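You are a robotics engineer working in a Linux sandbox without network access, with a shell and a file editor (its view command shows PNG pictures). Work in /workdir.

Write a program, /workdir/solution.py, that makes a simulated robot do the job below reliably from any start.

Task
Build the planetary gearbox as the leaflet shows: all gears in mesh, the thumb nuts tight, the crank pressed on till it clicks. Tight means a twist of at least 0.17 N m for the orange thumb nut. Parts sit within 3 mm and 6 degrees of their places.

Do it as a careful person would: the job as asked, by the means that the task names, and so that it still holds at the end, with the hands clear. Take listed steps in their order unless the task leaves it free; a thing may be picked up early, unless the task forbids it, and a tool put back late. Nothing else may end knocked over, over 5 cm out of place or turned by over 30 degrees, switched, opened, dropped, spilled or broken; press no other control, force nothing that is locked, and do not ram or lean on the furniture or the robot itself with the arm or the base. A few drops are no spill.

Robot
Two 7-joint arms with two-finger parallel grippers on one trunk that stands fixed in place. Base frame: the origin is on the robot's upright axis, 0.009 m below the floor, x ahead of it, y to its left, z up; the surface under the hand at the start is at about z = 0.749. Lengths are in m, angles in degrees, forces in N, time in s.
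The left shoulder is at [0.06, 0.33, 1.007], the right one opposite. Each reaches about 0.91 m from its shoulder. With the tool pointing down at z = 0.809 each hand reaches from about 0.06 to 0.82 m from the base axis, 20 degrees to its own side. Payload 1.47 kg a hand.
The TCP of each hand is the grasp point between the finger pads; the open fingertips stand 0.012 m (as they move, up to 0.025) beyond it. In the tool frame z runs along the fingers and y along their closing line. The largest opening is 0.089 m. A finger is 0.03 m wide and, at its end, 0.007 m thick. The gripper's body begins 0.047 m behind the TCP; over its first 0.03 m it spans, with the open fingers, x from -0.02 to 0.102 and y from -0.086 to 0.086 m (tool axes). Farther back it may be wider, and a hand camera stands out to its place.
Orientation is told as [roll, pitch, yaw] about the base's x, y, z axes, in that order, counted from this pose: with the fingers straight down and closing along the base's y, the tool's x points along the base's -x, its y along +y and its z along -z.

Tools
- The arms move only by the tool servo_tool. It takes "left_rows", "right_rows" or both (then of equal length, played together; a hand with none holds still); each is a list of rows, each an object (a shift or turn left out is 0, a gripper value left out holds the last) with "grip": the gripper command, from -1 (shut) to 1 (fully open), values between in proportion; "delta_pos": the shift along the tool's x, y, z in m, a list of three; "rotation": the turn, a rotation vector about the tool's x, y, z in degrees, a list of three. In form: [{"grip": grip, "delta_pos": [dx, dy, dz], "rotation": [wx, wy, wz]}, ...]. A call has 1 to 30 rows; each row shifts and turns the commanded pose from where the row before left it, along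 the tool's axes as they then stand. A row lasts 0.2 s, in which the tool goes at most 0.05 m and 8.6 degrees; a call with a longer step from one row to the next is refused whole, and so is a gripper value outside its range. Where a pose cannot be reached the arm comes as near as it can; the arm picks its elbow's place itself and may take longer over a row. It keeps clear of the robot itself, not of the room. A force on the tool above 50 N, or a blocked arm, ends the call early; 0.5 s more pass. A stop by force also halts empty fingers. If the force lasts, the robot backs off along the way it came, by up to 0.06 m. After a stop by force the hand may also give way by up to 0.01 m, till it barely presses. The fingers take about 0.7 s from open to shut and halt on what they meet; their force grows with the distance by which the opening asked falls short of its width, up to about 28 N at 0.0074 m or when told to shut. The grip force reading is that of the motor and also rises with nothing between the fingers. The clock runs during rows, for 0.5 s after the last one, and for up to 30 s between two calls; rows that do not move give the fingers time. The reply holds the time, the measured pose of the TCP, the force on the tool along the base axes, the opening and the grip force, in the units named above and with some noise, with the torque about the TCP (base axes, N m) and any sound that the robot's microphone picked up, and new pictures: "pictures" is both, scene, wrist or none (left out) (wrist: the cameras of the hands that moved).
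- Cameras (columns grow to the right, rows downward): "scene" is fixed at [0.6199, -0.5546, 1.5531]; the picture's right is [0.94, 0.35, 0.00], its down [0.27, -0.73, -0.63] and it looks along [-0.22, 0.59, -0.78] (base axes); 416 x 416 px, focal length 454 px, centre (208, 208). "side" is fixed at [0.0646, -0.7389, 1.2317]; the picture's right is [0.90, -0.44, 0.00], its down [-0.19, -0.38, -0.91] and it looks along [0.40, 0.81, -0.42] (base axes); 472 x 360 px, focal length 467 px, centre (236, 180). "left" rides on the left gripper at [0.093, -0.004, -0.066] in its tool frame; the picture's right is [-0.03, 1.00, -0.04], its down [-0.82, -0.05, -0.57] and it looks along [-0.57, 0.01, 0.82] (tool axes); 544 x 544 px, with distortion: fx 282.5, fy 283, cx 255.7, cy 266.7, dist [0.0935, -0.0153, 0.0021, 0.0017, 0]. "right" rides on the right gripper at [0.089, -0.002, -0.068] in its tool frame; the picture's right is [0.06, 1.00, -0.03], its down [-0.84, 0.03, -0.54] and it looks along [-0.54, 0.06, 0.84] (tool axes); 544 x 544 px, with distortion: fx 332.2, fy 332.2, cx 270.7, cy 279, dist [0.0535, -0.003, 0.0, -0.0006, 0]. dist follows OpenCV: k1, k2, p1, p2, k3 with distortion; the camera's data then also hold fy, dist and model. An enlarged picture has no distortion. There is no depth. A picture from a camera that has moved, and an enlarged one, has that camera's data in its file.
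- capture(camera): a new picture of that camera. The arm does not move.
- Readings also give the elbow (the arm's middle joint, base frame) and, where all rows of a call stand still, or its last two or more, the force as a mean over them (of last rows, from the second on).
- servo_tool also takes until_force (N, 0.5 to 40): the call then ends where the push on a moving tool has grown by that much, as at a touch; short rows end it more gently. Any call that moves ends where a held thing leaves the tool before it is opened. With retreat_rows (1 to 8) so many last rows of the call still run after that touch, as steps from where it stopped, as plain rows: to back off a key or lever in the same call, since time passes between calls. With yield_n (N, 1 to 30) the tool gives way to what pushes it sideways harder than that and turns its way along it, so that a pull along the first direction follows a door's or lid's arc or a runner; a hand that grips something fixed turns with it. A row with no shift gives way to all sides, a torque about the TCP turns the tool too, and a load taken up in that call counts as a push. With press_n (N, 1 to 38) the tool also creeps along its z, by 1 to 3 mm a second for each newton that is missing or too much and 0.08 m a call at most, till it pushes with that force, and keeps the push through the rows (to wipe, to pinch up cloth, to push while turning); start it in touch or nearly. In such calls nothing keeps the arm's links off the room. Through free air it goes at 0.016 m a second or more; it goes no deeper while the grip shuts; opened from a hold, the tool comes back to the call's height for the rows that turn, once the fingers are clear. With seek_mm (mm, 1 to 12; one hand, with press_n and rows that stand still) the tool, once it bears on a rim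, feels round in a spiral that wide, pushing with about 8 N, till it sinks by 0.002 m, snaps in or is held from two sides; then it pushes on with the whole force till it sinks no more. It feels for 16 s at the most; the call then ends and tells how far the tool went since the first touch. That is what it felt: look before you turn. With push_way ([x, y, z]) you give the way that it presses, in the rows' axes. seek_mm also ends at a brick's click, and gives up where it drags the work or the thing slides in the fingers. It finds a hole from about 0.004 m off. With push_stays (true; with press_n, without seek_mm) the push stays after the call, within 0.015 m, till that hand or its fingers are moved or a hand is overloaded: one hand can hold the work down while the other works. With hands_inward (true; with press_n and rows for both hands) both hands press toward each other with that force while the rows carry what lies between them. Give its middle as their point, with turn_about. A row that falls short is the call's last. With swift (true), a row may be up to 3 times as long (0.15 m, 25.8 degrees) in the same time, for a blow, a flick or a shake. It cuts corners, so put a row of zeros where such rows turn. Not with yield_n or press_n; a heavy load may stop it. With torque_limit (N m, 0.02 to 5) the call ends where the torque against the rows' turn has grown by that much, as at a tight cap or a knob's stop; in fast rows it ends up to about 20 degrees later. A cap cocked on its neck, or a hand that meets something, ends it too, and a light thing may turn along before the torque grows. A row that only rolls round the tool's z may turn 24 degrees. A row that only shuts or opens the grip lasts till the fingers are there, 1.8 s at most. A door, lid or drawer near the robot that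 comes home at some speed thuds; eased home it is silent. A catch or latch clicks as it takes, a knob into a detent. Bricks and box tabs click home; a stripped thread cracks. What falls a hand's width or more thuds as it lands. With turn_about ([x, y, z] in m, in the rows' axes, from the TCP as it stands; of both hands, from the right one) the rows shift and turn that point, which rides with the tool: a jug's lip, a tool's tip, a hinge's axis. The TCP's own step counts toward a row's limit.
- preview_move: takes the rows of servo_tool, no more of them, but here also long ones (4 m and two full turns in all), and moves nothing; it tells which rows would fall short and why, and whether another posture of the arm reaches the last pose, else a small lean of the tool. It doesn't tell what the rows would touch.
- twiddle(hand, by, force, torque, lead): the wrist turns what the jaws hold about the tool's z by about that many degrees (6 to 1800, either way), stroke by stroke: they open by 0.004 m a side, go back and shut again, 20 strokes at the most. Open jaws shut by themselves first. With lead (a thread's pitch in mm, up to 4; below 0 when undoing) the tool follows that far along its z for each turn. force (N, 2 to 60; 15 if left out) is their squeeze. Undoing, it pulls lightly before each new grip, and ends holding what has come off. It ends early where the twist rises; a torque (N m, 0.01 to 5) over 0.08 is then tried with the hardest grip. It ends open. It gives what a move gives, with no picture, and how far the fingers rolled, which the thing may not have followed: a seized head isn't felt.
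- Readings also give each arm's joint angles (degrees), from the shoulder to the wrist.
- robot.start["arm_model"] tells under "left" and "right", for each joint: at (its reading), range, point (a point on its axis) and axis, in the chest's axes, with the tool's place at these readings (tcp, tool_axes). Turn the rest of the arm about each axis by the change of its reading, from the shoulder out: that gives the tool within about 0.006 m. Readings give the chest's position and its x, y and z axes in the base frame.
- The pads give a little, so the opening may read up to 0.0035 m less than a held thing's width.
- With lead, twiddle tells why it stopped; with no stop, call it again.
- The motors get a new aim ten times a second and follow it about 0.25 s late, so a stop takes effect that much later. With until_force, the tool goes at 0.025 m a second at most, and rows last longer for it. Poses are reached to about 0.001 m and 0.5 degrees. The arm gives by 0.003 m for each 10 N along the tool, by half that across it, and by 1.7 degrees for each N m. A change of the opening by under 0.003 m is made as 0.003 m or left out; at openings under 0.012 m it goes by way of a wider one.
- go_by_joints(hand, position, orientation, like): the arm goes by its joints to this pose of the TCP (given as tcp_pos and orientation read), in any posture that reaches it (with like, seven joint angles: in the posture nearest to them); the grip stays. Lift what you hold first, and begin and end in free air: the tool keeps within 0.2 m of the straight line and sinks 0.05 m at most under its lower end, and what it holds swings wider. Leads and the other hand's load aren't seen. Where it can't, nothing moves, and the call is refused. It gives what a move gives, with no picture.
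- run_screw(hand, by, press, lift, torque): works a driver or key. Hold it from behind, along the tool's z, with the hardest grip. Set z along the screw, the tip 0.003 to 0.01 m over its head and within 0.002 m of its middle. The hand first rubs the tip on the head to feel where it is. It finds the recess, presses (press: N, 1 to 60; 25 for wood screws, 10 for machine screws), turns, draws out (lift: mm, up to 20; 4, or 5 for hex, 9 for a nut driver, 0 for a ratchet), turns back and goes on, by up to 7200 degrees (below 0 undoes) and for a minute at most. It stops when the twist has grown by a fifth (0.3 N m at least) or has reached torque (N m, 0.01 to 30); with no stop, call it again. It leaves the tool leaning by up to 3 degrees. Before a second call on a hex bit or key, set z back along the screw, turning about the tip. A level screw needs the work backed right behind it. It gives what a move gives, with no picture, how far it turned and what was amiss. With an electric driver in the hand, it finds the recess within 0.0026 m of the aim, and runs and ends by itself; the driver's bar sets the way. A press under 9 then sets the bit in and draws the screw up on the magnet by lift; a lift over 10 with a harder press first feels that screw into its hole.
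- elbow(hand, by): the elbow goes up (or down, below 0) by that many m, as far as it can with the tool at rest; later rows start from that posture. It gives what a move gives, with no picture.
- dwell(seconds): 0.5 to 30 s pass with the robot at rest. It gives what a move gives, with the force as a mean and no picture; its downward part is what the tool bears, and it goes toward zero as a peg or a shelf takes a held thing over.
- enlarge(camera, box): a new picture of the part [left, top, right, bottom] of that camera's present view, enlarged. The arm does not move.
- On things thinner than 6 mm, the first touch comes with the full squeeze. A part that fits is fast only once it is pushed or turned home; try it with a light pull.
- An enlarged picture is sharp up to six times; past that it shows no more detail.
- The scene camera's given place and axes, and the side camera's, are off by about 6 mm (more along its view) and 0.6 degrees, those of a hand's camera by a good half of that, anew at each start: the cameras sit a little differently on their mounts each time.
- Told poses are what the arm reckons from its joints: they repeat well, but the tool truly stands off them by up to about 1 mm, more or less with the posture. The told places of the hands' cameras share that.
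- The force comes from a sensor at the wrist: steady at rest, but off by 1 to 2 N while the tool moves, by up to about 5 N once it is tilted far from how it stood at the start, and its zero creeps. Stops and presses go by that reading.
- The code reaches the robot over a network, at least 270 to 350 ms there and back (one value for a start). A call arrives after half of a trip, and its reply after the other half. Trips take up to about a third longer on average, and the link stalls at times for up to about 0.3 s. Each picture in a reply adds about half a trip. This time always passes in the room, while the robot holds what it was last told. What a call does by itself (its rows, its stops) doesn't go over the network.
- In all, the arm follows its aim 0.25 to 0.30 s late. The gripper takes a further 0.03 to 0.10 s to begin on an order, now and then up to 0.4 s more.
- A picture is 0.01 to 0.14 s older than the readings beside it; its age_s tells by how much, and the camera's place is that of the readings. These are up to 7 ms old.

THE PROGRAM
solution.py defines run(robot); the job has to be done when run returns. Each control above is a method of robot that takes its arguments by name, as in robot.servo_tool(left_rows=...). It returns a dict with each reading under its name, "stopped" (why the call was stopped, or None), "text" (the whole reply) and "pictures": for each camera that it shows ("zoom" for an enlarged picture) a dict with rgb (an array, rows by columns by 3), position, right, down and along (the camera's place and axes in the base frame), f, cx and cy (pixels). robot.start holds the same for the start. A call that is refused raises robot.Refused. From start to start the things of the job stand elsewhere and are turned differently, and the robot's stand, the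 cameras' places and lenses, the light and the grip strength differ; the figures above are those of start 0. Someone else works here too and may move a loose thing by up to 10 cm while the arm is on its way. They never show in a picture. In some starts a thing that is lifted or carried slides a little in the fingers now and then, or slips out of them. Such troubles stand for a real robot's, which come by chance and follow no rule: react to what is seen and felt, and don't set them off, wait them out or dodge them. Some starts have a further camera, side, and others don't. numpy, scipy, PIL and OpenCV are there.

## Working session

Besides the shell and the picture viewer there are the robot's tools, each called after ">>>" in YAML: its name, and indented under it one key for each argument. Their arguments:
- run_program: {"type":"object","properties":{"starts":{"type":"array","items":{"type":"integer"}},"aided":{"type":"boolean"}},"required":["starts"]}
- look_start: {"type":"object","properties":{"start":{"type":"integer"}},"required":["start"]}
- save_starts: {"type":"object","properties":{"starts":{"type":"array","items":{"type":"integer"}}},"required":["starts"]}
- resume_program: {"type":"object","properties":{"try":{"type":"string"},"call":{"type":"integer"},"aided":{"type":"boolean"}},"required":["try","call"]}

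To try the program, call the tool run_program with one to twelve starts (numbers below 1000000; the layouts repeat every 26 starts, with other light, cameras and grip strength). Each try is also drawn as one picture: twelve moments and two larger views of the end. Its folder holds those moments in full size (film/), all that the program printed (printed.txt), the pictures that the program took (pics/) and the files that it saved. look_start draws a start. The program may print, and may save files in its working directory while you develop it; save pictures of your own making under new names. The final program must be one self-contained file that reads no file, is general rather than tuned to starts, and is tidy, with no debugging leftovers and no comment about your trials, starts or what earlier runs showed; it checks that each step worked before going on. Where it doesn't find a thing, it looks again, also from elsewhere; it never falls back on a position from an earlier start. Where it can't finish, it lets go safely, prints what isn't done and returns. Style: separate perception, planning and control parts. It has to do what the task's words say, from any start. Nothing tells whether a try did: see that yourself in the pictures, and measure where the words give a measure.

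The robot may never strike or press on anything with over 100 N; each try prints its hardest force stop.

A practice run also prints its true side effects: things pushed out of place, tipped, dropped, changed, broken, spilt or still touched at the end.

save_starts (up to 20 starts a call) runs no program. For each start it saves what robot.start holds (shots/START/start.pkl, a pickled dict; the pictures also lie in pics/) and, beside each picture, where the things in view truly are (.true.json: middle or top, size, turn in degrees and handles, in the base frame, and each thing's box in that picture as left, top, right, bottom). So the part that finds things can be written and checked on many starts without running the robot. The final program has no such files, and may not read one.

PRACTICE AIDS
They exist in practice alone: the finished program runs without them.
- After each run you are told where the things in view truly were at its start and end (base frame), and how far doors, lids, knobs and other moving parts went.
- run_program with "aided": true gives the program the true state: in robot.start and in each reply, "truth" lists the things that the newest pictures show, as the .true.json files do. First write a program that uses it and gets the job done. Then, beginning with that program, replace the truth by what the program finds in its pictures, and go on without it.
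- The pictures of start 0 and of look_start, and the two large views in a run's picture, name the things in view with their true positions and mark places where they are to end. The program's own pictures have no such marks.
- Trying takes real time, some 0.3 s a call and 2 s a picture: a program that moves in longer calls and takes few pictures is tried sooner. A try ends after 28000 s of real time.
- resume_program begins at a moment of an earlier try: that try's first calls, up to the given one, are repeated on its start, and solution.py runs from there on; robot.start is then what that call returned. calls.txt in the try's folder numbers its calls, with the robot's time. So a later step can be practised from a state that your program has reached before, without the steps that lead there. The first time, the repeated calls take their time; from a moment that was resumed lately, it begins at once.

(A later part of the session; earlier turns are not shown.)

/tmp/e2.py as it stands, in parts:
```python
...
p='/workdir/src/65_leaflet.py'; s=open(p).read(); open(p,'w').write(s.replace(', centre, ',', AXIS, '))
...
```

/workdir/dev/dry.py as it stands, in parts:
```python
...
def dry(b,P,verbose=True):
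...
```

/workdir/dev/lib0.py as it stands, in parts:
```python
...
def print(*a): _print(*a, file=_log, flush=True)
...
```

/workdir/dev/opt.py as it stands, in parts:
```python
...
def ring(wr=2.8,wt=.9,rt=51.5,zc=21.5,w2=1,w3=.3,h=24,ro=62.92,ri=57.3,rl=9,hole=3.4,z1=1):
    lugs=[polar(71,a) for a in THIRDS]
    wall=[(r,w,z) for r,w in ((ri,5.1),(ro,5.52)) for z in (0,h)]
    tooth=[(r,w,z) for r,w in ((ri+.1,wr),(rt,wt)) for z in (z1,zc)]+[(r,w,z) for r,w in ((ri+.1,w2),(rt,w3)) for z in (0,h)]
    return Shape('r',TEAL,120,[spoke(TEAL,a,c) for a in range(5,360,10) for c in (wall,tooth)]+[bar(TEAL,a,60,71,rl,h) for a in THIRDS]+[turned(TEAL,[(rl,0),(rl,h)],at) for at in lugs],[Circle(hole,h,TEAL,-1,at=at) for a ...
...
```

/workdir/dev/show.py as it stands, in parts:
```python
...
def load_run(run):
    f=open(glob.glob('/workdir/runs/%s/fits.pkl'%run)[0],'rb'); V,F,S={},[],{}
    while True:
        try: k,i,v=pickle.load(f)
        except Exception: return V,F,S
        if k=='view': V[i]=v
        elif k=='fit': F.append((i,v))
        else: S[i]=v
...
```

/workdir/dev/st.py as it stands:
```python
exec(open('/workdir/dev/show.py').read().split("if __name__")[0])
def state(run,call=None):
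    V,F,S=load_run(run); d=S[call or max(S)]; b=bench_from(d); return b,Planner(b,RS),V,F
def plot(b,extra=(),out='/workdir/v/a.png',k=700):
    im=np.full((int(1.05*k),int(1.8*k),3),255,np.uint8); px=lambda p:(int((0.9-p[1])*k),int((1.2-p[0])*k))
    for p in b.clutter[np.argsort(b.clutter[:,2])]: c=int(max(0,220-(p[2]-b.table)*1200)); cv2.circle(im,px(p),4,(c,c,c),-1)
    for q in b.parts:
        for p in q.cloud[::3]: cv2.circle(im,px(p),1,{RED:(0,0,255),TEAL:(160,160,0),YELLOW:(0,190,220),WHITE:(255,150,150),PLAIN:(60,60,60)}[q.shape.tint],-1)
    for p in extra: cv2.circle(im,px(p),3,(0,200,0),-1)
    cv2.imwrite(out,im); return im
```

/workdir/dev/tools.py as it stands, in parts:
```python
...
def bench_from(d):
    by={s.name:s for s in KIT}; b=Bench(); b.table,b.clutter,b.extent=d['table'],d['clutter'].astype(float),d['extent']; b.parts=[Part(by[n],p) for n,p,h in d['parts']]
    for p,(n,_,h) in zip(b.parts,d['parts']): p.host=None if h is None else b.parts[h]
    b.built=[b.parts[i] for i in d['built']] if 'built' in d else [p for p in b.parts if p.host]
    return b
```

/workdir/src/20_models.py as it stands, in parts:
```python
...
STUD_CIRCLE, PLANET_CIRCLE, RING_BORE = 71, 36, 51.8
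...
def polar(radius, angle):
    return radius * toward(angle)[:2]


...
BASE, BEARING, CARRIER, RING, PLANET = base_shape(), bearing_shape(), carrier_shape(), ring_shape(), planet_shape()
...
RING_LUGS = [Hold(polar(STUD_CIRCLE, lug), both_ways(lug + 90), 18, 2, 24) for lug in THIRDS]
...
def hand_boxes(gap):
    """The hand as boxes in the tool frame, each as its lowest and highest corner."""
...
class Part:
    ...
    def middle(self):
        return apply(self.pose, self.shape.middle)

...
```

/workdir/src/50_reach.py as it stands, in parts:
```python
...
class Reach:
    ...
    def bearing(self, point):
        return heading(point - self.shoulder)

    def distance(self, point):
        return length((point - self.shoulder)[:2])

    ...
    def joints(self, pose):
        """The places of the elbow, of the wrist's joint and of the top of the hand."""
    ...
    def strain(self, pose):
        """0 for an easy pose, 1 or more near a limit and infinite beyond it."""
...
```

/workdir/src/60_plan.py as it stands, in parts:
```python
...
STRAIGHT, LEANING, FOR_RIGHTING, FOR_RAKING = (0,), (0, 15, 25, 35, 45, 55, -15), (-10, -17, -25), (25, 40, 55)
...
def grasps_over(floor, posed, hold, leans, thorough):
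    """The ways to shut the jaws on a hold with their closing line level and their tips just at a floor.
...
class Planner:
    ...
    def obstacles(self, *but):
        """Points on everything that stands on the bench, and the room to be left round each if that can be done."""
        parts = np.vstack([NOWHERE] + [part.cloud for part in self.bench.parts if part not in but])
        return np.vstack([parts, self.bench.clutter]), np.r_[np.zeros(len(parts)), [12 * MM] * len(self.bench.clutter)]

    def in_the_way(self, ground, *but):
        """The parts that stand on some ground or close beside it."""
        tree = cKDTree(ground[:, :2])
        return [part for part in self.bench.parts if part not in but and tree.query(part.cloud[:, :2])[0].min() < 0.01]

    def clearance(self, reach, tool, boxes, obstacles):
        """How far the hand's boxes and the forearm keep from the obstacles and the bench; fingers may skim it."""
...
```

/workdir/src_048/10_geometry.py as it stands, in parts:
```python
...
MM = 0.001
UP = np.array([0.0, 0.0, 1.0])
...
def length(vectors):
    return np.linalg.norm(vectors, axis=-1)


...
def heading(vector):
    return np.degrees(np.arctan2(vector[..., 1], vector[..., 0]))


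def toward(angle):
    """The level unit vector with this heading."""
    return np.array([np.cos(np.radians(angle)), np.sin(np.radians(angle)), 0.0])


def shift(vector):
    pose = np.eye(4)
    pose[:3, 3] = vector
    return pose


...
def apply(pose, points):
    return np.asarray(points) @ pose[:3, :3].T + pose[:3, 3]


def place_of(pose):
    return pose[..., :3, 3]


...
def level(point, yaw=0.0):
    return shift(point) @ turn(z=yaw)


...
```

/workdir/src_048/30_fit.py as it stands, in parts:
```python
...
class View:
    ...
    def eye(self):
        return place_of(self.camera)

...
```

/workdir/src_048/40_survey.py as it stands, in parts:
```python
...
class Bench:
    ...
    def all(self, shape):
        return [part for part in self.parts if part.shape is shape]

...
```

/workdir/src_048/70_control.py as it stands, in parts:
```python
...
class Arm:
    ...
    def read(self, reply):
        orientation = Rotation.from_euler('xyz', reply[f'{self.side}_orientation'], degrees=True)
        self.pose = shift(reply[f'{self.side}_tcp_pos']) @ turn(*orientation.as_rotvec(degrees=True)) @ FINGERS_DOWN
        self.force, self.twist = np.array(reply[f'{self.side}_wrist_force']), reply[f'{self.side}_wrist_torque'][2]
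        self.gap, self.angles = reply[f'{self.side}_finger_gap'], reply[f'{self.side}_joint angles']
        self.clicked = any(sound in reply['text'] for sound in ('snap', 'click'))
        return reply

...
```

```bash
cd /workdir && cat > /tmp/a.py <<'E'
__name__='x'
exec(open('/workdir/dev/dry.py').read())
V,F,S=load_run('045_start42'); b=bench_from(S[min(S)]); P=Planner(b,RS)
part=max(b.all(PLANET),key=lambda p:p.middle[0]); ring=b.all(RING)[0]; reach=P.reaches[0]
picks = P.picks(ring, [grasp for lug, floor in itertools.product(RING_LUGS, (3 * MM, 9 * MM)) for grasp in grasps_over(floor, np.eye(4), lug, FOR_RAKING, thorough=True)])
for aside in range(-21,22,7):
  for play in (.01,.005):
    way=reach.bearing(part.middle)+aside; point = np.r_[part.middle[:2] - polar(RING_BORE * MM - part.shape.footprint - play, way), b.table]
    pull=(0.83-reach.distance(part.middle)-play)*toward(way)
    ground = np.vstack([apply(level(point + stage, way + 180), RING.corners) for stage in np.linspace(0, pull)])
    bl=P.in_the_way(ground,part,ring); ob=P.obstacles(part,ring,*bl)
    out=[]
    for pick in picks:
        goal = level(point + 1.5 * MM * UP, way - heading(pick.grasp.tool[:3, 2])); t=goal@pick.grasp.tool
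        sp=length(reach.joints(t)[1]-reach.shoulder)
        if sp<.655: out.append('%.4f %.1f cl%.3f'%(sp,reach.strain(t),min(P.clearance(reach,shift(s)@t,hand_boxes(.018),ob) for s in np.linspace(0,pull,5))))
    print(aside,play,[p.shape.name for p in bl],'%.3f'%length(part.middle + pull - ring.middle),'%.3f'%cKDTree(ground).query(b.clutter)[0].min(),out)
near=b.clutter[length((b.clutter-part.middle)[:,:2])<.1]; print((near-place_of(part.pose))*1e3)
ids=[i for ids,f in F for i in ids if f['shape']=='planet gear' and f['pose'][0,3]>1.0]
big=max(i for i in V if i<ids[0] and V[i]['focal']<400); cv2.imwrite('/workdir/v/a.png',cv2.imdecode(V[big]['jpg'],1))
E
python3 /tmp/a.py
```

```text
-21 0.01 ['planet gear', 'spacer'] 0.185 0.016 []
-21 0.005 ['planet gear', 'spacer'] 0.189 0.021 []
-14 0.01 ['planet gear', 'spacer'] 0.175 0.010 []
-14 0.005 ['planet gear', 'spacer'] 0.179 0.014 ['0.6515 inf cl0.026', '0.6538 inf cl0.030']
-7 0.01 ['planet gear', 'spacer'] 0.168 0.006 ['0.6478 inf cl0.026', '0.6502 inf cl0.030']
-7 0.005 ['planet gear', 'spacer'] 0.173 0.008 ['0.6430 0.9 cl0.026', '0.6454 inf cl0.030']
0 0.01 ['planet gear', 'spacer'] 0.167 0.004 ['0.6450 1.0 cl0.026', '0.6475 inf cl0.030']
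0 0.005 ['planet gear', 'spacer'] 0.172 0.006 ['0.6401 0.8 cl0.026', '0.6426 0.9 cl0.030']
7 0.01 ['spacer'] 0.170 0.003 ['0.6478 inf cl0.026', '0.6502 inf cl0.030']
7 0.005 ['spacer'] 0.175 0.004 ['0.6430 0.9 cl0.026', '0.6454 inf cl0.030']
14 0.01 ['spacer'] 0.177 0.004 []
14 0.005 ['spacer'] 0.182 0.004 ['0.6515 inf cl0.026', '0.6538 inf cl0.030']
21 0.01 ['planet carrier', 'spacer'] 0.189 0.004 []
21 0.005 ['planet carrier', 'spacer'] 0.193 0.004 []
[[ 38.821 -68.189  46.306]
 [ 38.821 -72.584  46.306]
 [ 30.032 -93.336  53.63 ]
 [ 29.056 -68.677  42.888]
 [ 28.079 -70.386  37.517]
 [ 29.056 -71.607  36.54 ]
 [ 26.126 -88.697  34.587]
 [ 22.22  -97.486  37.517]
 [ 22.22  -71.363  27.751]
 [ 20.267 -77.466  27.751]
 [ 20.267 -67.945  17.497]
 [ 19.29  -77.222  17.497]
 [ 13.431 -96.021  17.497]
 [  8.548 -96.754  26.286]
 [ 38.821 -68.189  26.286]
 [ 29.056 -68.677  22.868]
 [ 28.079 -77.222  21.403]
 [ 26.126 -88.697  14.567]
 [ 22.22  -71.363   7.731]
 [ 20.267 -77.466   7.731]
 [  8.548 -96.754   6.267]
 [ 38.821 -68.189   6.267]
 [ 38.821 -72.584   6.267]
 [ 29.056 -68.677   2.849]]
```

View /workdir/v/a.png

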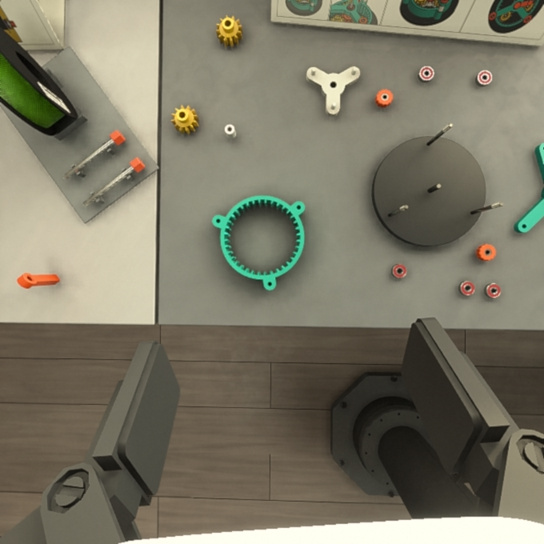

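```bash
cd /workdir && ls && wc -l src/* && diff -rq src src_048
```

```text
dev
pics
runs
shots
solution.py
src
src_034
src_043
src_046
src_048
src_old
start0
v
   117 src/10_geometry.py
   253 src/20_models.py
   270 src/30_fit.py
   270 src/40_survey.py
    74 src/50_reach.py
   309 src/60_plan.py
   113 src/65_leaflet.py
   269 src/70_control.py
   269 src/75_scout.py
   338 src/80_job.py
  2282 total
Files src/20_models.py and src_048/20_models.py differ
Files src/50_reach.py and src_048/50_reach.py differ
Files src/60_plan.py and src_048/60_plan.py differ
Files src/80_job.py and src_048/80_job.py differ
```

```bash
cd /workdir && cat src/60_plan.py
```

```text
# ----------------------------------------------------------------------------------------------------------------
# Planning: grasps, places to set things down, viewpoints and routes
# ----------------------------------------------------------------------------------------------------------------

Grasp = namedtuple('Grasp', 'tool width cost')  # tool is the hand's pose in the frame of the part
Transfer = namedtuple('Transfer', 'cost reach grasp opening goal')
Haul = namedtuple('Haul', 'part transfer pull ground')  # ground is the points over which the rake passes

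STRAIGHT, LEANING, FOR_RIGHTING, FOR_RAKING = (0,), (0, 15, 25, 35, 45, 55, -15), (-10, -17, -25), (25, 40, 55)
WIDEST_LEAN = 57
NOWHERE = np.empty((0, 3))


def grasps_over(floor, posed, hold, leans, thorough):
    """The ways to shut the jaws on a hold with their closing line level and their tips just at a floor.
    posed is the part's pose above the plane from which the floor is counted."""
    contacts = apply(posed, [np.r_[hold.at, z] * MM for z in np.linspace(hold.low, hold.high, 8)])
    tip, lines = fingertip(hold.width * MM), np.array(hold.lines) @ posed[:3, :3].T
    off_centre = thorough or tilt_of(posed) > 1
    for yaw, lean in itertools.product(heading(lines[np.abs(lines[:, 2]) < 0.135]) - 90, leans):
        axes, found = hand_pose(0, yaw, lean), []
        for slide in range(-16, 17, 4 if thorough else 2) if lean or off_centre else (0,):
            point = contacts.mean(axis=0) + slide * MM * toward(yaw)
            point[2] = floor + 15 * MM * abs(axes[2, 0])
            tool = placed(axes, point - tip * axes[:3, 2])
            local = apply(inverse(tool), contacts)
            bite = np.minimum(15 * MM - np.abs(local[:, 0]), tip - local[:, 2]).max()
            if bite > 2.5 * MM:
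                cost = hold.drawback + 4 * MM / bite + abs(lean) / 50
                found.append(Grasp(inverse(posed) @ tool, hold.width * MM, cost))
        yield from sorted(found, key=lambda grasp: grasp.cost)[:None if off_centre else 1]


def grasps(part, leans, to_fit=False, thorough=False):
    """The ways to take a part: square to it unless it is much tilted, and square to the bench unless it is level.
    The pads go as low as they may; a thorough list also has the grasps that are shallow or off their middle."""
    tilt, on_floor = tilt_of(part.pose), shift(-np.r_[part.middle[:2], part.bottom]) @ part.pose
    for hold, short in itertools.product(HOLDS[part.shape], (0, 2.5, 6, 10, 15, 20) if thorough else (0,)):
        if tilt < 50 and not (to_fit and hold.drawback):
            yield from grasps_over((hold.low + short) * MM, np.eye(4), hold, leans, thorough)
        if tilt > 8 and not to_fit:
            yield from grasps_over((1.6 + short) * MM, on_floor, hold, leans, thorough)


def shortfall(grasp):
    """How far from upright a part that is held so stays when the hand leans all it can."""
    return np.degrees(np.arctan2(grasp.tool[2, 0], -grasp.tool[2, 2])) % 360 - WIDEST_LEAN


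def righting_grasps(part):
    return [grasp for grasp in grasps(part, FOR_RIGHTING) if abs(grasp.tool[2, 1]) < 0.5 and shortfall(grasp) < 102]


def poised(shape, attitude, grasp):
    """The pose over the origin in which to let go of a part that is turned and held so, as low as the fingers
    allow; and how far the part then falls."""
    foot = apply(attitude, shape.corners)[:, 2].min()
    fingers = apply(attitude @ grasp.tool, box_corners(hand_boxes(grasp.width)))[:, 2].min() - 1 * MM
    return shift(-np.r_[apply(attitude, shape.middle)[:2], min(foot, fingers)]) @ attitude, max(foot - fingers, 0.0)


def facing(tool, mount, point, distance, slant):
    """The tool moved so that its camera has a point at this distance, and at this angle toward the fingers."""
    return shift(point - apply(tool, place_of(mount) + distance * turn(y=-slant)[:3, 2])) @ tool


def lean_of(tool):
    return np.degrees(np.arctan2(tool[2, 0], -tool[2, 2]))


class Planner:
    def __init__(self, bench, reaches):
        self.bench, self.reaches = bench, reaches
        self.failures = []

    def wariness(self, reach, tool):
        """The cost of a pose for being like one in which something went wrong."""
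        return sum(max(0.0, 1 - length(turn_of(inverse(pose) @ tool)) / 50)
                   for failed, pose in self.failures
                   if failed is reach and length((place_of(pose) - place_of(tool))[:2]) < 0.03)

    def obstacles(self, *but):
        """Points on everything that stands on the bench, and the room to be left round each if that can be done."""
        parts = np.vstack([NOWHERE] + [part.cloud for part in self.bench.parts if part not in but])
        return np.vstack([parts, self.bench.clutter]), np.r_[np.zeros(len(parts)), [12 * MM] * len(self.bench.clutter)]

    def in_the_way(self, ground, *but):
        """The parts that stand on some ground or close beside it."""
        tree = cKDTree(ground[:, :2])
        return [part for part in self.bench.parts if part not in but and tree.query(part.cloud[:, :2])[0].min() < 0.01]

    def clearance(self, reach, tool, boxes, obstacles):
        """How far the hand's boxes and the forearm keep from the obstacles and the bench; fingers may skim it."""
        points, room = obstacles
        slack = np.where(boxes[:, 1, 2] > -0.005, 0, 3 * MM)
        middles, halves = boxes.mean(axis=1), np.ptp(boxes, axis=1) / 2
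        undersides = apply(tool, middles)[:, 2] - halves @ np.abs(tool[2, :3]) - slack
        gaps = [0.03 * (undersides.min() > self.bench.table), undersides[slack > 0].min() - self.bench.table]
        close = (np.abs(points[:, :2] - tool[:2, 3]).max(axis=1) < 0.22) & (points[:, 2] > undersides.min() - 0.04)
        local, heights, local_room = apply(inverse(tool), points[close]), points[close, 2], room[close]
        for middle, half, underside, margin in zip(middles, halves, undersides, slack):
            tall = heights > underside - 0.04
            spare = length(np.maximum(np.abs(local[tall] - middle) - half, 0)) - local_room[tall]
            gaps.append(np.maximum(spare, (spare + 0.7 * local_room[tall]) / 3).min(initial=1) - margin)
        joints = (*reach.joints(tool), apply(tool, [0, 0, -0.2]))
        lowest = min(joint[2] for joint in joints) - reach.GIRTH
        tall = points[points[:, 2] > lowest - 0.03]
        gaps += [distance_to_segment(tall, *link).min(initial=1) - reach.GIRTH for link in itertools.pairwise(joints)]
        return min(*gaps, lowest - self.bench.table)

    def crowding(self, reach, tool, gap, obstacles):
        clearance = self.clearance(reach, tool, hand_boxes(gap), obstacles)
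        return (3 * MM / clearance) ** 2 if clearance > 1 * MM else np.inf

    def can_reach(self, part):
        return any(reach.strain(part.pose @ grasp.tool) < np.inf
                   for grasp in grasps(part, LEANING) for reach in self.reaches)

    def picks(self, part, options):
        """The workable ways to pick a part up, as transfers without a goal, the cheapest first."""
        obstacles, found = self.obstacles(part), []
        own = part.cloud, np.zeros(len(part.shape.cloud))
        for grasp, reach in itertools.product(options, self.reaches):
            tool = part.pose @ grasp.tool
            cost = grasp.cost + reach.strain(tool)
            if cost < np.inf and self.clearance(reach, tool, hand_boxes(grasp.width + 6 * MM), own) > 1 * MM:
                for spare, penalty in ((14 * MM, 0.0), (7 * MM, 0.4)):
                    crowding = self.crowding(reach, tool, grasp.width + spare, obstacles)
                    total = cost + crowding + penalty + self.wariness(reach, tool)
                    found.append(Transfer(total, reach, grasp, grasp.width + spare, None))
                    if crowding < 0.4:
                        break
        return sorted((pick for pick in found if pick.cost < np.inf), key=lambda pick: pick.cost)

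    def hindrance(self, pose, options, obstacles):
        """What it takes to get at a part in this pose with one of some grasps."""
        return min([3 * bool(options)] + [
            reach.strain(pose @ grasp.tool) + self.crowding(reach, pose @ grasp.tool, grasp.width + 14 * MM, obstacles)
            for grasp, reach in itertools.product(options, self.reaches)])

    def cheapest(self, part, transfers, next_grasps=()):
        """The best of the transfers, counting what it takes to put the part at the goal and to take it up again with
        one of the next grasps; None if none will do."""
        obstacles, known, best = self.obstacles(part), {}, None
        for transfer in sorted(transfers, key=lambda transfer: transfer.cost):
            if best and transfer.cost >= best.cost:
                break
            reach, tool, gap = transfer.reach, transfer.goal @ transfer.grasp.tool, transfer.grasp.width + LETTING_GO
            key = reach, gap, (tool.round(4) + 0.0).tobytes()
            if key not in known:
                known[key] = reach.strain(tool)
                if known[key] < np.inf:
                    known[key] += (self.crowding(reach, tool, gap, obstacles) + self.wariness(reach, tool)
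                                   + self.hindrance(transfer.goal, next_grasps, obstacles))
            if transfer.cost + known[key] < (best.cost if best else np.inf):
                best = transfer._replace(cost=transfer.cost + known[key])
        return best

    def fitting(self, part, goals, leans=STRAIGHT):
        """The transfer that takes a part straight to one of the goals."""
        picks = self.picks(part, grasps(part, leans, to_fit=True)) if part.upright else []
        return self.cheapest(part, [
            pick._replace(goal=goal, cost=pick.cost + abs(wrap(yaw_of(goal) - yaw_of(part.pose))) / 1000)
            for pick, goal in itertools.product(picks, goals)])

    def free_spots(self, part, destination, reserved):
        """Free places off some reserved ground from which an arm can take a part to its destination, with costs."""
        low, high, table = BENCH_LOW, BENCH_HIGH, self.bench.table
        grid = np.mgrid[low[0]:high[0]:0.01, low[1]:high[1]:0.01].reshape(2, -1).T
        room = cKDTree(np.vstack([self.obstacles(part)[0], reserved])[:, :2]).query(grid)[0] - part.shape.radius
        usable = (self.bench.margin(grid) > min(part.shape.radius, 0.04)) & (room > 8 * MM)
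        usable &= length(grid - part.middle[:2]) > 0.03
        spots = np.c_[grid, np.full(len(grid), table), 0.015 / room][usable]
        handle = length(HOLDS[part.shape][0].at) * MM
        for *spot, cost in thinned(spots[np.argsort(spots[:, 3])], [0.06, 0.06, 1, np.inf]):
            onward = min(reach.ease(spot - handle * toward(reach.bearing(spot))) + reach.ease(destination)
                         + 5 * max(reach.distance(spot) - 0.57, 0) for reach in self.reaches)
            if onward < np.inf:
                yield spot, cost + 2 * onward + length(spot - part.middle)

    def relay(self, part, spots):
        """The transfer that sets a part down where it is handier: upright if it is nearly so, else as it lies."""
        if tilt_of(part.pose) < 50:
            attitude, options = turn(z=yaw_of(part.pose)), list(grasps(part, STRAIGHT, to_fit=True))
            next_grasps = options[::len(options) // 7 + 1]
        else:
            attitude, next_grasps = part.pose, sorted(righting_grasps(part), key=lambda grasp: grasp.cost)[:2]
        picks = self.picks(part, grasps(part, LEANING)) or self.picks(part, grasps(part, LEANING, thorough=True))
        transfers = []
        for pick in [pick for reach in self.reaches for pick in [pick for pick in picks if pick.reach is reach][:4]]:
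            rest, fall = poised(part.shape, attitude, pick.grasp)
            for (spot, cost), yaw in itertools.product(spots, range(-150, 181, 30)):
                goal = level(spot, yaw) @ rest
                cost += abs(yaw) / 500 + fall / (3 * MM) + 1 - goal[:3, 2] @ toward(pick.reach.bearing(spot))
                transfers.append(pick._replace(goal=goal, cost=pick.cost + cost))
        return self.cheapest(part, transfers, next_grasps)

    def righting(self, part, spots):
        """The transfer that turns a lying part so nearly upright that it settles on its foot, or one that is upside
        down on to its side."""
        picks, transfers = self.picks(part, righting_grasps(part)), []
        for pick in {(pick.reach, pick.grasp.tool.tobytes()): pick for pick in reversed(picks)}.values():
            short = shortfall(pick.grasp)
            tool = hand_pose(0, 180, WIDEST_LEAN + min(short, 0))
            rest, fall = poised(part.shape, tool @ inverse(pick.grasp.tool), pick.grasp)
            if fall < 8 * MM:
                transfers += [pick._replace(goal=level(spot, pick.reach.bearing(spot) + aside) @ rest,
                                            cost=pick.cost + cost + max(short, 0) / 20 + fall / (3 * MM))
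                              for (spot, cost), aside in itertools.product(spots, (0, -12, 12))]
        return self.cheapest(part, transfers)

    def handier(self, part, destination, reserved):
        spots = list(self.free_spots(part, destination, reserved))
        lies_free = not part.upright and not self.bench.is_astray(part)
        return (lies_free and self.righting(part, spots)) or self.relay(part, spots)

    def hauls(self, parts, ring):
        """The ways to rake a far part into reach with the ring gear, which is held by a lug and laid round it."""
        picks = self.picks(ring, [grasp for lug, floor in itertools.product(RING_LUGS, (3 * MM, 9 * MM))
                                  for grasp in grasps_over(floor, np.eye(4), lug, FOR_RAKING, thorough=True)])
        for part, reach, aside, play, target in itertools.product(parts, self.reaches, range(-21, 22, 7),
                                                                  (0.01, 0.005), (0.8, 0.83)):
            way, distance = reach.bearing(part.middle) + aside, reach.distance(part.middle)
            point = np.r_[part.middle[:2] - polar(RING_BORE * MM - part.shape.footprint - play, way), self.bench.table]
            pull = (target - distance - play) * toward(way)
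            ground = np.vstack([apply(level(point + stage, way + 180), RING.corners) for stage in np.linspace(0, pull)])
            blocking = self.in_the_way(ground, part, ring)
            if (self.bench.base in blocking or length(part.middle + pull - ring.middle) < RING.radius + 0.04
                    or cKDTree(ground).query(self.bench.clutter)[0].min(initial=1) < 0.01):
                continue
            obstacles = self.obstacles(part, ring, *blocking)
            effort = sum(4 if other in parts else 1 for other in blocking) + 2 * MM / play + 5 * target
            for pick in [pick for pick in picks if pick.reach is reach]:
                goal = level(point + 1.5 * MM * UP, way - heading(pick.grasp.tool[:3, 2]))
                cost = pick.cost + reach.strain(goal @ pick.grasp.tool) + effort
                if cost < np.inf:
                    cost += self.wariness(reach, goal @ pick.grasp.tool) + max(
                        self.crowding(reach, shift(stage) @ goal @ pick.grasp.tool, pick.grasp.width, obstacles)
                        for stage in np.linspace(0, pull, 5))
                if cost < np.inf:
                    yield Haul(part, pick._replace(goal=goal, cost=cost), pull, ground)

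    def awkwardness(self, base_pose):
        """The strain of working over the studs of a base that stands so."""
        studs = apply(base_pose, [np.r_[polar(STUD_CIRCLE, angle), STUD_TOP + 30] * MM for angle in THIRDS])
        return sum(min(reach.ease(stud) for reach in self.reaches) for stud in studs)

    def nearer_base(self):
        """Where the base should stand for the arms to reach all its studs, if that isn't where it is."""
        base = self.bench.base
        options = [(self.awkwardness(base.pose), None)]
        if options[0][0] < 0.5:
            return None
        for distance, angle in itertools.product((0.01, 0.02, 0.03, 0.04, 0.06, 0.08, 0.12), range(100, 261, 20)):
            point = place_of(base.pose) + distance * toward(angle)
            if length((self.bench.clutter - point)[:, :2]).min(initial=1) > BASE.footprint + 0.02:
                blocking = self.in_the_way(BASE.cloud + point, base)
                for yaw in (0, -10, 20):
                    goal = level(point, yaw_of(base.pose) + yaw)
                    effort = (distance / 0.07) ** 2 + abs(yaw) / 200 + len(blocking) / 4 + 2 * (distance > 0.045)
                    options.append((self.awkwardness(goal) + effort, goal))
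        return min(options, key=lambda option: option[0])[1]

    def swing_room(self, reach, tool, gap, part):
        """How far the hand can roll round a part, back and onward from a pose, in steps of the part's period."""
        obstacles, twist = self.obstacles(part), reach.coordinates(tool)[6]

        def is_free(angle):
            pose = tool @ turn(z=angle)
            return abs(twist - angle) < 150 and self.clearance(reach, pose, hand_boxes(gap), obstacles) > 2 * MM

        return [max(itertools.takewhile(is_free, np.arange(1, 11) * way * part.shape.period), key=abs, default=0)
                for way in (-1, 1)]

    def viewpoints(self, reach, mount, point, radius, like, boxes, but=None):
        """Poses from which the hand's camera looks steeply down on a ball, those nearest to a given pose first."""
        obstacles, found = self.obstacles(but), []
        for extra, lean, yaw in itertools.product((0, 0.05, 0.12), (0, 20, 40), range(-160, 181, 20)):
            distance = max(0.17, 2.4 * radius) + extra
            slant = np.degrees(np.arcsin(radius / distance)) + 4
            tool = hand_pose(0, heading(like[:3, 1]) - 90 + yaw, lean)
            tool = facing(tool, mount, point, distance, slant)
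            cost = reach.strain(tool) / 2 + abs(yaw) / 120 + abs(lean - lean_of(like)) / 30 + extra * 8
            if cost < np.inf:
                found.append((cost + self.wariness(reach, tool), tool))
        return (tool for _, tool in sorted(found, key=lambda pair: pair[0])
                if self.clearance(reach, tool, boxes, obstacles) > 15 * MM)

    def round_trip(self, reach, mount, point, boxes):
        """Poses that show the camera a point from all sides and in all parts of its picture."""
        obstacles = self.obstacles()
        for twist, lean, slant, distance in ((-130, 0, 28, 0.21), (-65, 0, 14, 0.19), (0, 25, 35, 0.21),
                                             (0, 0, 25, 0.3), (0, -20, 22, 0.2), (65, 0, 42, 0.24),
                                             (130, 0, 14, 0.19), (130, 0, 40, 0.23)):
            tool = facing(hand_pose(0, reach.bearing(point) + 180 + twist, lean), mount, point, distance, slant)
            if reach.strain(tool) < np.inf and self.clearance(reach, tool, boxes, obstacles) > 12 * MM:
                yield tool

    def route(self, reach, start, goal, boxes, but=None):
        """The corners of the lowest way up, across and down that keeps clear of everything."""
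        obstacles = self.obstacles(but)
        for height in self.bench.table + np.array([0.07, 0.1, 0.13, 0.16, 0.2, 0.25, 0.31, 0.38]):
            first, last = (raised(pose, max(0.0, height - pose[2, 3])) for pose in (start, goal))
            if all(self.clearance(reach, pose, boxes, obstacles) > 12 * MM
                   for pose in (first, *reach.line(first, last, 0.02))):
                break
        return [pose for pose, then in ((first, start), (last, goal)) if pose[2, 3] > then[2, 3] + 1 * MM] + [goal]
```

```bash
cd /workdir && cat src/80_job.py
```

```text
# ----------------------------------------------------------------------------------------------------------------
# The job: building
# ----------------------------------------------------------------------------------------------------------------

ATTEMPTS = 9
PRESS_FORCE = 39
PRESS_GAP = {BEARING: 11.5 * MM, CRANK: 0.0}  # the fingertips straddle a bearing's pin
THREAD_PITCH = 1 * MM
SNUG, TIGHT, TIGHT_ENOUGH = 0.1, 0.25, 0.21  # twists in N m; the job asks for 0.17


class Builder(Scout):
    def __init__(self, robot):
        super().__init__(robot)
        self.seat = None

    def pick(self, part, transfer, refuge):
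        arm = self.call(transfer.reach)
        self.find_part(part, part.pose @ transfer.grasp.tool)
        arm.open_to(transfer.opening)
        tool = part.pose @ transfer.grasp.tool
        self.go(raised(tool, part.cloud[:, 2].max() - tool[2, 3] + 0.04))
        if arm.lower(tool, 4, step=5 * MM) or arm.height < tool[2, 3] + 1.5 * MM:
            arm.shut()
        if abs(arm.gap - transfer.grasp.width) > 2.5 * MM:
            arm.open_to(transfer.opening)
            arm.back_off(raised(arm.aim, 0.015))
            self.bench.lose(part, part.middle)
            self.fail(tool, f'the {part.shape.name} is not between the fingers as planned')
        held = shift(place_of(inverse(arm.pose) @ tool) * [1, 0, 1]) @ inverse(transfer.grasp.tool)
        arm.load = Load(part, held, arm.gap, refuge)
        if self.bench.is_astray(part):
            self.lift_out(part)
        else:
            self.find_load(AS_GRASPED)

    def lift_out(self, part):
        """Draws a part gently up out of the gearbox, and lets go of it if it is caught there."""
        arm = self.arm
        clear = raised(arm.aim, max(self.bench.table + 0.095 - part.bottom, 0.01))
        for _ in range(4):
            if arm.move(clear, step=4 * MM, until_force=3):
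                return
            if length(arm.force) > 6:
                break
            clear = shift(1 * MM * arm.force * [1, 1, 0]) @ clear
        self.let_go()
        self.bench.lose(part, part.middle)
        self.fail(clear, f'the {part.shape.name} is caught in the gearbox')

    def let_go(self, spare=LETTING_GO):
        arm = self.arm
        self.bench.put(arm.load.part, arm.pose @ arm.load.held)
        arm.open_to(arm.load.width + spare)

    def set_down(self):
        """Puts what the hand holds on the bench. A part that is set down askew settles on its foot."""
        arm = self.arm
        part, held, _, goal = arm.load
        tool = goal @ inverse(held)
        self.go(raised(tool, 0.03))
        arm.lower(raised(tool, -0.5 * MM), 3, step=2.5 * MM)
        settles = 5 < tilt_of(goal) < 45
        self.let_go(2.5 * LETTING_GO if settles else LETTING_GO)
        if tilt_of(goal) < 45:
            part.pose = level([*place_of(part.pose)[:2], self.bench.table], yaw_of(part.pose))
        self.bench.lay_down(part)
        if settles:
            arm.back_off(arm.aim @ shift(-0.03 * UP))

    def shift_part(self, part, transfer):
        self.pick(part, transfer, transfer.goal)
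        self.set_down()

    def shift_any(self, parts, destination, reserved=NOWHERE):
        """Sets the first of the parts that can be got at down where it is handier. Tells whether there was one."""
        for part in parts:
            transfer = self.planner.handier(part, destination, reserved)
            if transfer:
                self.shift_part(part, transfer)
                return True
        return False

    def free_hand(self):
        """After a setback: sets down what the hand still holds, and looks for whatever has gone missing."""
        arm = self.arm
        if arm.holding:
            self.set_down()
        elif arm.load:
            self.bench.lose(arm.load.part, place_of(arm.pose @ arm.load.held))
            arm.load = None
        for _ in range(2 * bool(self.bench.last_seen)):
            self.search()

    def draw_base_near(self):
        """Moves the base if the arms can't work over all its studs."""
        base, planner = self.bench.base, self.planner
        for _ in range(ATTEMPTS):
            goal = planner.nearer_base()
            if goal is None:
                return
            ground = apply(goal, BASE.cloud)
            blocking = planner.in_the_way(ground, base)
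            if not self.shift_any(blocking, place_of(goal), ground):
                transfer = planner.fitting(base, [goal]) or planner.fitting(base, [goal], LEANING)
                if transfer and not blocking:
                    self.shift_part(base, transfer)
                return

    def rake(self, ring, haul):
        """Lays the ring gear round a part and draws it along. The part is then looked for anew."""
        part, spot = haul.part, haul.part.middle
        self.pick(ring, haul.transfer, ring.pose)
        arm, tool = self.arm, haul.transfer.goal @ haul.transfer.grasp.tool
        self.go(raised(tool, part.shape.height + 0.02))
        if not self.refit(arm.look(spot, part.shape.radius + 12 * MM), part, 8 * MM, True):
            self.bench.lose(part, spot)
            raise Setback(f'the {part.shape.name} is not where it was')
        tool = shift((part.middle - spot) * [1, 1, 0]) @ tool
        arm.move(raised(tool, part.shape.height + 0.01))
        arm.lower(tool, 3, step=2.5 * MM)
        arm.move(shift(haul.pull) @ arm.aim, step=5 * MM, until_force=8)
        part.pose = shift((place_of(arm.pose) - place_of(tool)) * [1, 1, 0]) @ part.pose
        eased = shift(-0.015 * unit(haul.pull)) @ arm.aim
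        arm.move(eased, raised(eased, part.shape.height + 0.02), step=8 * MM)
        self.set_down()
        self.bench.lose(part, part.middle)

    def gather(self):
        """Rakes in the parts that no arm can reach, while the ring gear is still free to do that with."""
        bench, planner = self.bench, self.planner
        for _ in range(2 * ATTEMPTS):
            self.free_hand()
            far = [part for part in bench.loose() if part.shape.footprint < 0.04 and not planner.can_reach(part)]
            hauls = [haul for ring in bench.loose(RING) if far for haul in planner.hauls(far, ring)]
            if not hauls:
                return
            haul, ring = min(hauls, key=lambda haul: haul.transfer.cost), bench.loose(RING)[0]
            if not self.shift_any(planner.in_the_way(haul.ground, haul.part, ring), self.seat.point, haul.ground):
                self.rake(ring, haul)

    def take_out(self, strays):
        """Takes a fallen part out of the gearbox; where it can't be got at, the last part built in has to go first."""
        built = self.bench.built
        if not self.shift_any(strays, self.seat.point):
            if not built or built[-1].shape in (BEARING, NUT):
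                raise Setback(f'the {strays[0].shape.name} can not be got out of the gearbox')
            built.pop().host = None
            self.seat = next_seat(self.bench)

    def fetch(self, seat):
        """Picks up a part for a seat, after standing it upright, bringing it nearer or making room round it where
        that is needed."""
        bench, planner = self.bench, self.planner
        for _ in range(5):
            parts = sorted(bench.loose(seat.shape), key=lambda part: length(part.middle - seat.point))
            plans = [(part, transfer) for part in parts if (transfer := planner.fitting(part, seat.goals()))]
            if plans:
                part, transfer = min(plans, key=lambda plan: plan[1].cost - 0.3 * (plan[1].reach is self.arm.reach))
                self.pick(part, transfer, part.pose)
                return part, transfer
            beside = [other for part in parts for other in bench.near(part.middle, part.shape.radius + 0.02, part)]
            if not self.shift_any(parts + [other for other in beside if other in bench.loose()], seat.point):
                break
        raise Setback(f'no {seat.shape.name} can be got at')

    def insert(self, seat, yaw):
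        """Takes the held part over its seat, and eases it down till it is home or has to be pressed or screwed."""
        arm = self.arm
        self.go(level(seat.at_height(seat.hover), yaw) @ inverse(arm.load.held))
        self.find_load()
        self.find_gears()
        hover = level(seat.at_height(seat.hover), seat.yaw_near(yaw)) @ inverse(arm.load.held)
        if length(place_of(hover) - place_of(arm.aim)) > 8 * MM:
            self.go(hover)
            self.find_load()
        if seat.shape.footprint < 0.06:
            self.find_pin(seat)
        start, deepest, best_aim = seat.entry + 4 * MM, np.inf, np.eye(4)
        for nudge in seat.nudges(arm.load.held):
            if tilt_of(arm.load.held) < 174:
                break
            first, *lead, last = (pose @ best_aim @ nudge @ inverse(arm.load.held)
                                  for pose in seat.way_in(seat.yaw_near(yaw), start))
            arm.move(raised(first, max(0.0, arm.height - first[2, 3] - 5 * MM)), first, step=5 * MM, until_force=5)
            if all(arm.lower(pose) for pose in lead):
                arm.sink(last)
            height = seat.release + arm.height - last[2, 3]
            if seat.release - 2.8 * MM < height < seat.catch + 1.5 * MM:
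                self.let_go()
                return
            if not seat.catch < height < seat.entry + 4 * MM:
                break
            if height < deepest - 0.6 * MM:
                deepest, best_aim = height, best_aim @ nudge
            start = height + 2.5 * MM
            arm.move(raised(arm.aim, 2.5 * MM))
            self.find_load()
        arm.back_off(raised(arm.aim, max(0.0, hover[2, 3] - arm.height)))
        self.fail(raised(hover, seat.release - seat.hover), f'the {seat.shape.name} does not go in')

    def press_home(self, part, seat, tool):
        """Presses a part down its pin with the fingertips; in the grip it would slip and cock. The fingers come to
        their gap by opening, or they would take the load for a grasp and squeeze."""
        arm, gap = self.arm, PRESS_GAP[part.shape]
        reach_down = HOLDS[part.shape][0].high * MM + fingertip(gap)
        touching = placed(tool, place_of(part.pose) + reach_down * UP)
        over = raised(touching, max(self.bench.table + seat.entry + fingertip(gap) - touching[2, 3], 0) + 4 * MM)
        home = seat.point[2] + reach_down
        arm.back_off(over)
        arm.send([grip_row(max(gap - 4 * MM, 0)), grip_row(gap)])
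        if not arm.lower(raised(over, home - over[2, 3] - 3 * MM), step=1.5 * MM):
            arm.press(PRESS_FORCE)
            seat.is_fast |= arm.clicked or part.shape is not CRANK
        part.pose = raised(part.pose, seat.point[2] + max(arm.height - home, 0) - part.pose[2, 3])
        arm.back_off(raised(over, arm.height + 12 * MM - over[2, 3]), gap=gap + 4 * MM)

    def screw_on(self, nut, seat, tool):
        """Turns a nut down stroke by stroke, and tightens it where it gets snug. Tells whether it is tight."""
        arm, gap = self.arm, (HOLDS[NUT][0].width + 9) * MM
        back, onward = self.planner.swing_room(arm.reach, tool, gap, nut)
        stroke, way = max(onward - back, NUT.period), nut.pose[2, 3] - seat.point[2]
        angle = descent = 0
        arm.lower(tool, 4, step=5 * MM)
        for _ in range(0, 12 * 360, stroke):
            start = raised(tool, -min(descent, way))
            arm.roll(start @ turn(z=angle), back - angle, gap=gap)
            free = arm.roll(raised(start, -1.2 * THREAD_PITCH) @ turn(z=back), stroke, gap=0.0,
                            torque_limit=SNUG if descent > way - 2 * THREAD_PITCH else 1.5 * SNUG)
            turned_by = (yaw_of(start @ turn(z=back)) - yaw_of(arm.pose) + 15) % 360 - 15
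            angle, descent = back + turned_by, descent + THREAD_PITCH * turned_by / 360
            if not free:
                run_up = NUT.period * min(3, round(turned_by / NUT.period))
                arm.roll(arm.aim, -run_up, gap=gap)
                if self.tighten():
                    return True
                angle = back + (yaw_of(start @ turn(z=back)) - yaw_of(arm.pose) + 30) % 360 - 30
        arm.open_to(gap)
        return False

    def tighten(self):
        """Turns a nut on in small steps, as long as the twist keeps growing, and tells whether it got tight. Before
        the whole gearbox begins to turn along, the hand bears down on it."""
        arm = self.arm
        gap, slack, twists = arm.gap, arm.twist, [0.0] * 4
        arm.shut()
        for step in range(24):
            arm.follow([raised(arm.aim, -3 * MM * (step == 13)) @ turn(z=3)])
            twists = twists[1:] + [arm.twist - slack]
            if np.mean(twists) > TIGHT or (step > 10 and np.mean(twists) < SNUG / 2):
                break
        arm.open_to(gap)
        return np.mean(twists) - (arm.twist - slack) / 2 > TIGHT_ENOUGH

    def fasten(self, part, seat, resumed):
        """Presses or screws home a part that sits on its pin, and notes whether it was felt or heard to get there."""
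        yaw, grasp = yaw_of(nearest_alike(part.shape, part.pose, seat.transfer.goal)), seat.transfer.grasp
        tool = level(place_of(part.pose), yaw) @ grasp.tool
        if resumed:
            self.call(seat.transfer.reach).open_to(grasp.width + LETTING_GO)
            self.go(raised(tool, 0.035))
        if part.shape is NUT:
            seat.is_fast = self.screw_on(part, seat, tool)
            part.pose = self.arm.pose @ inverse(grasp.tool)
        else:
            self.press_home(part, seat, tool)

    def place(self, seat, part):
        """One attempt to fill a seat, or to finish with the part that an earlier attempt has left in it."""
        resumed = part is not None
        if not resumed:
            part, seat.transfer = self.fetch(seat)
            seat.is_fast = seat.catch == seat.height
            self.insert(seat, yaw_of(seat.transfer.goal))
        if seat.catch > seat.height:
            self.fasten(part, seat, resumed)
        self.inspect(part)
        seat.checks += 1
        if part.shape is NUT or not seat.holds(part):
            self.find_gears()
        if not (seat.is_fast and seat.holds(part)):
            raise Setback(f'the {part.shape.name} is not home')
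        self.bench.settle(part, seat)
        self.seat = next_seat(self.bench)

    def advance(self):
        """Fills the next seat, unless something has to be taken out of the gearbox first."""
        bench, seat = self.bench, self.seat
        if not bench.loose(seat.shape):
            self.search_all_over(tumbled=False)
            self.search()
        occupant = seat.occupant() if seat.transfer else None
        strays = [part for part in bench.loose() if part is not occupant and bench.is_astray(part)]
        if strays:
            self.take_out(sorted(strays, key=lambda part: -part.bottom))
        else:
            self.place(seat, occupant)

    def persist(self, step):
        """Does a step, and after each setback frees the hand and does it anew."""
        for attempts_left in reversed(range(ATTEMPTS)):
            try:
                self.free_hand()
                return step()
            except Setback:
                if not attempts_left:
                    raise

    def build(self):
        self.seat = next_seat(self.bench)
        self.persist(self.draw_base_near)
        self.persist(self.gather)
        for _ in range(4 * sum(KIT.values())):
            self.persist(self.advance)
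            if self.seat is None:
                return
        raise Setback('parts keep falling into the gearbox')

    def withdraw(self):
        """Sets down what the hand holds and takes it clear of the bench."""
        if self.arm.holding:
            self.persist(self.free_hand)
        self.arm.load = None
        self.park(self.arm)


def run(robot):
    builder = Builder(robot)
    try:
        builder.survey()
        builder.build()
        print('The gearbox is built.')
    except (Setback, robot.Refused) as reason:
        print(f'Stopped, because {reason}. Not built in: {builder.bench.left_over()}.')
    try:
        builder.withdraw()
    except (Setback, robot.Refused) as reason:
        print(f'The hand may not be clear, because {reason}.')
```

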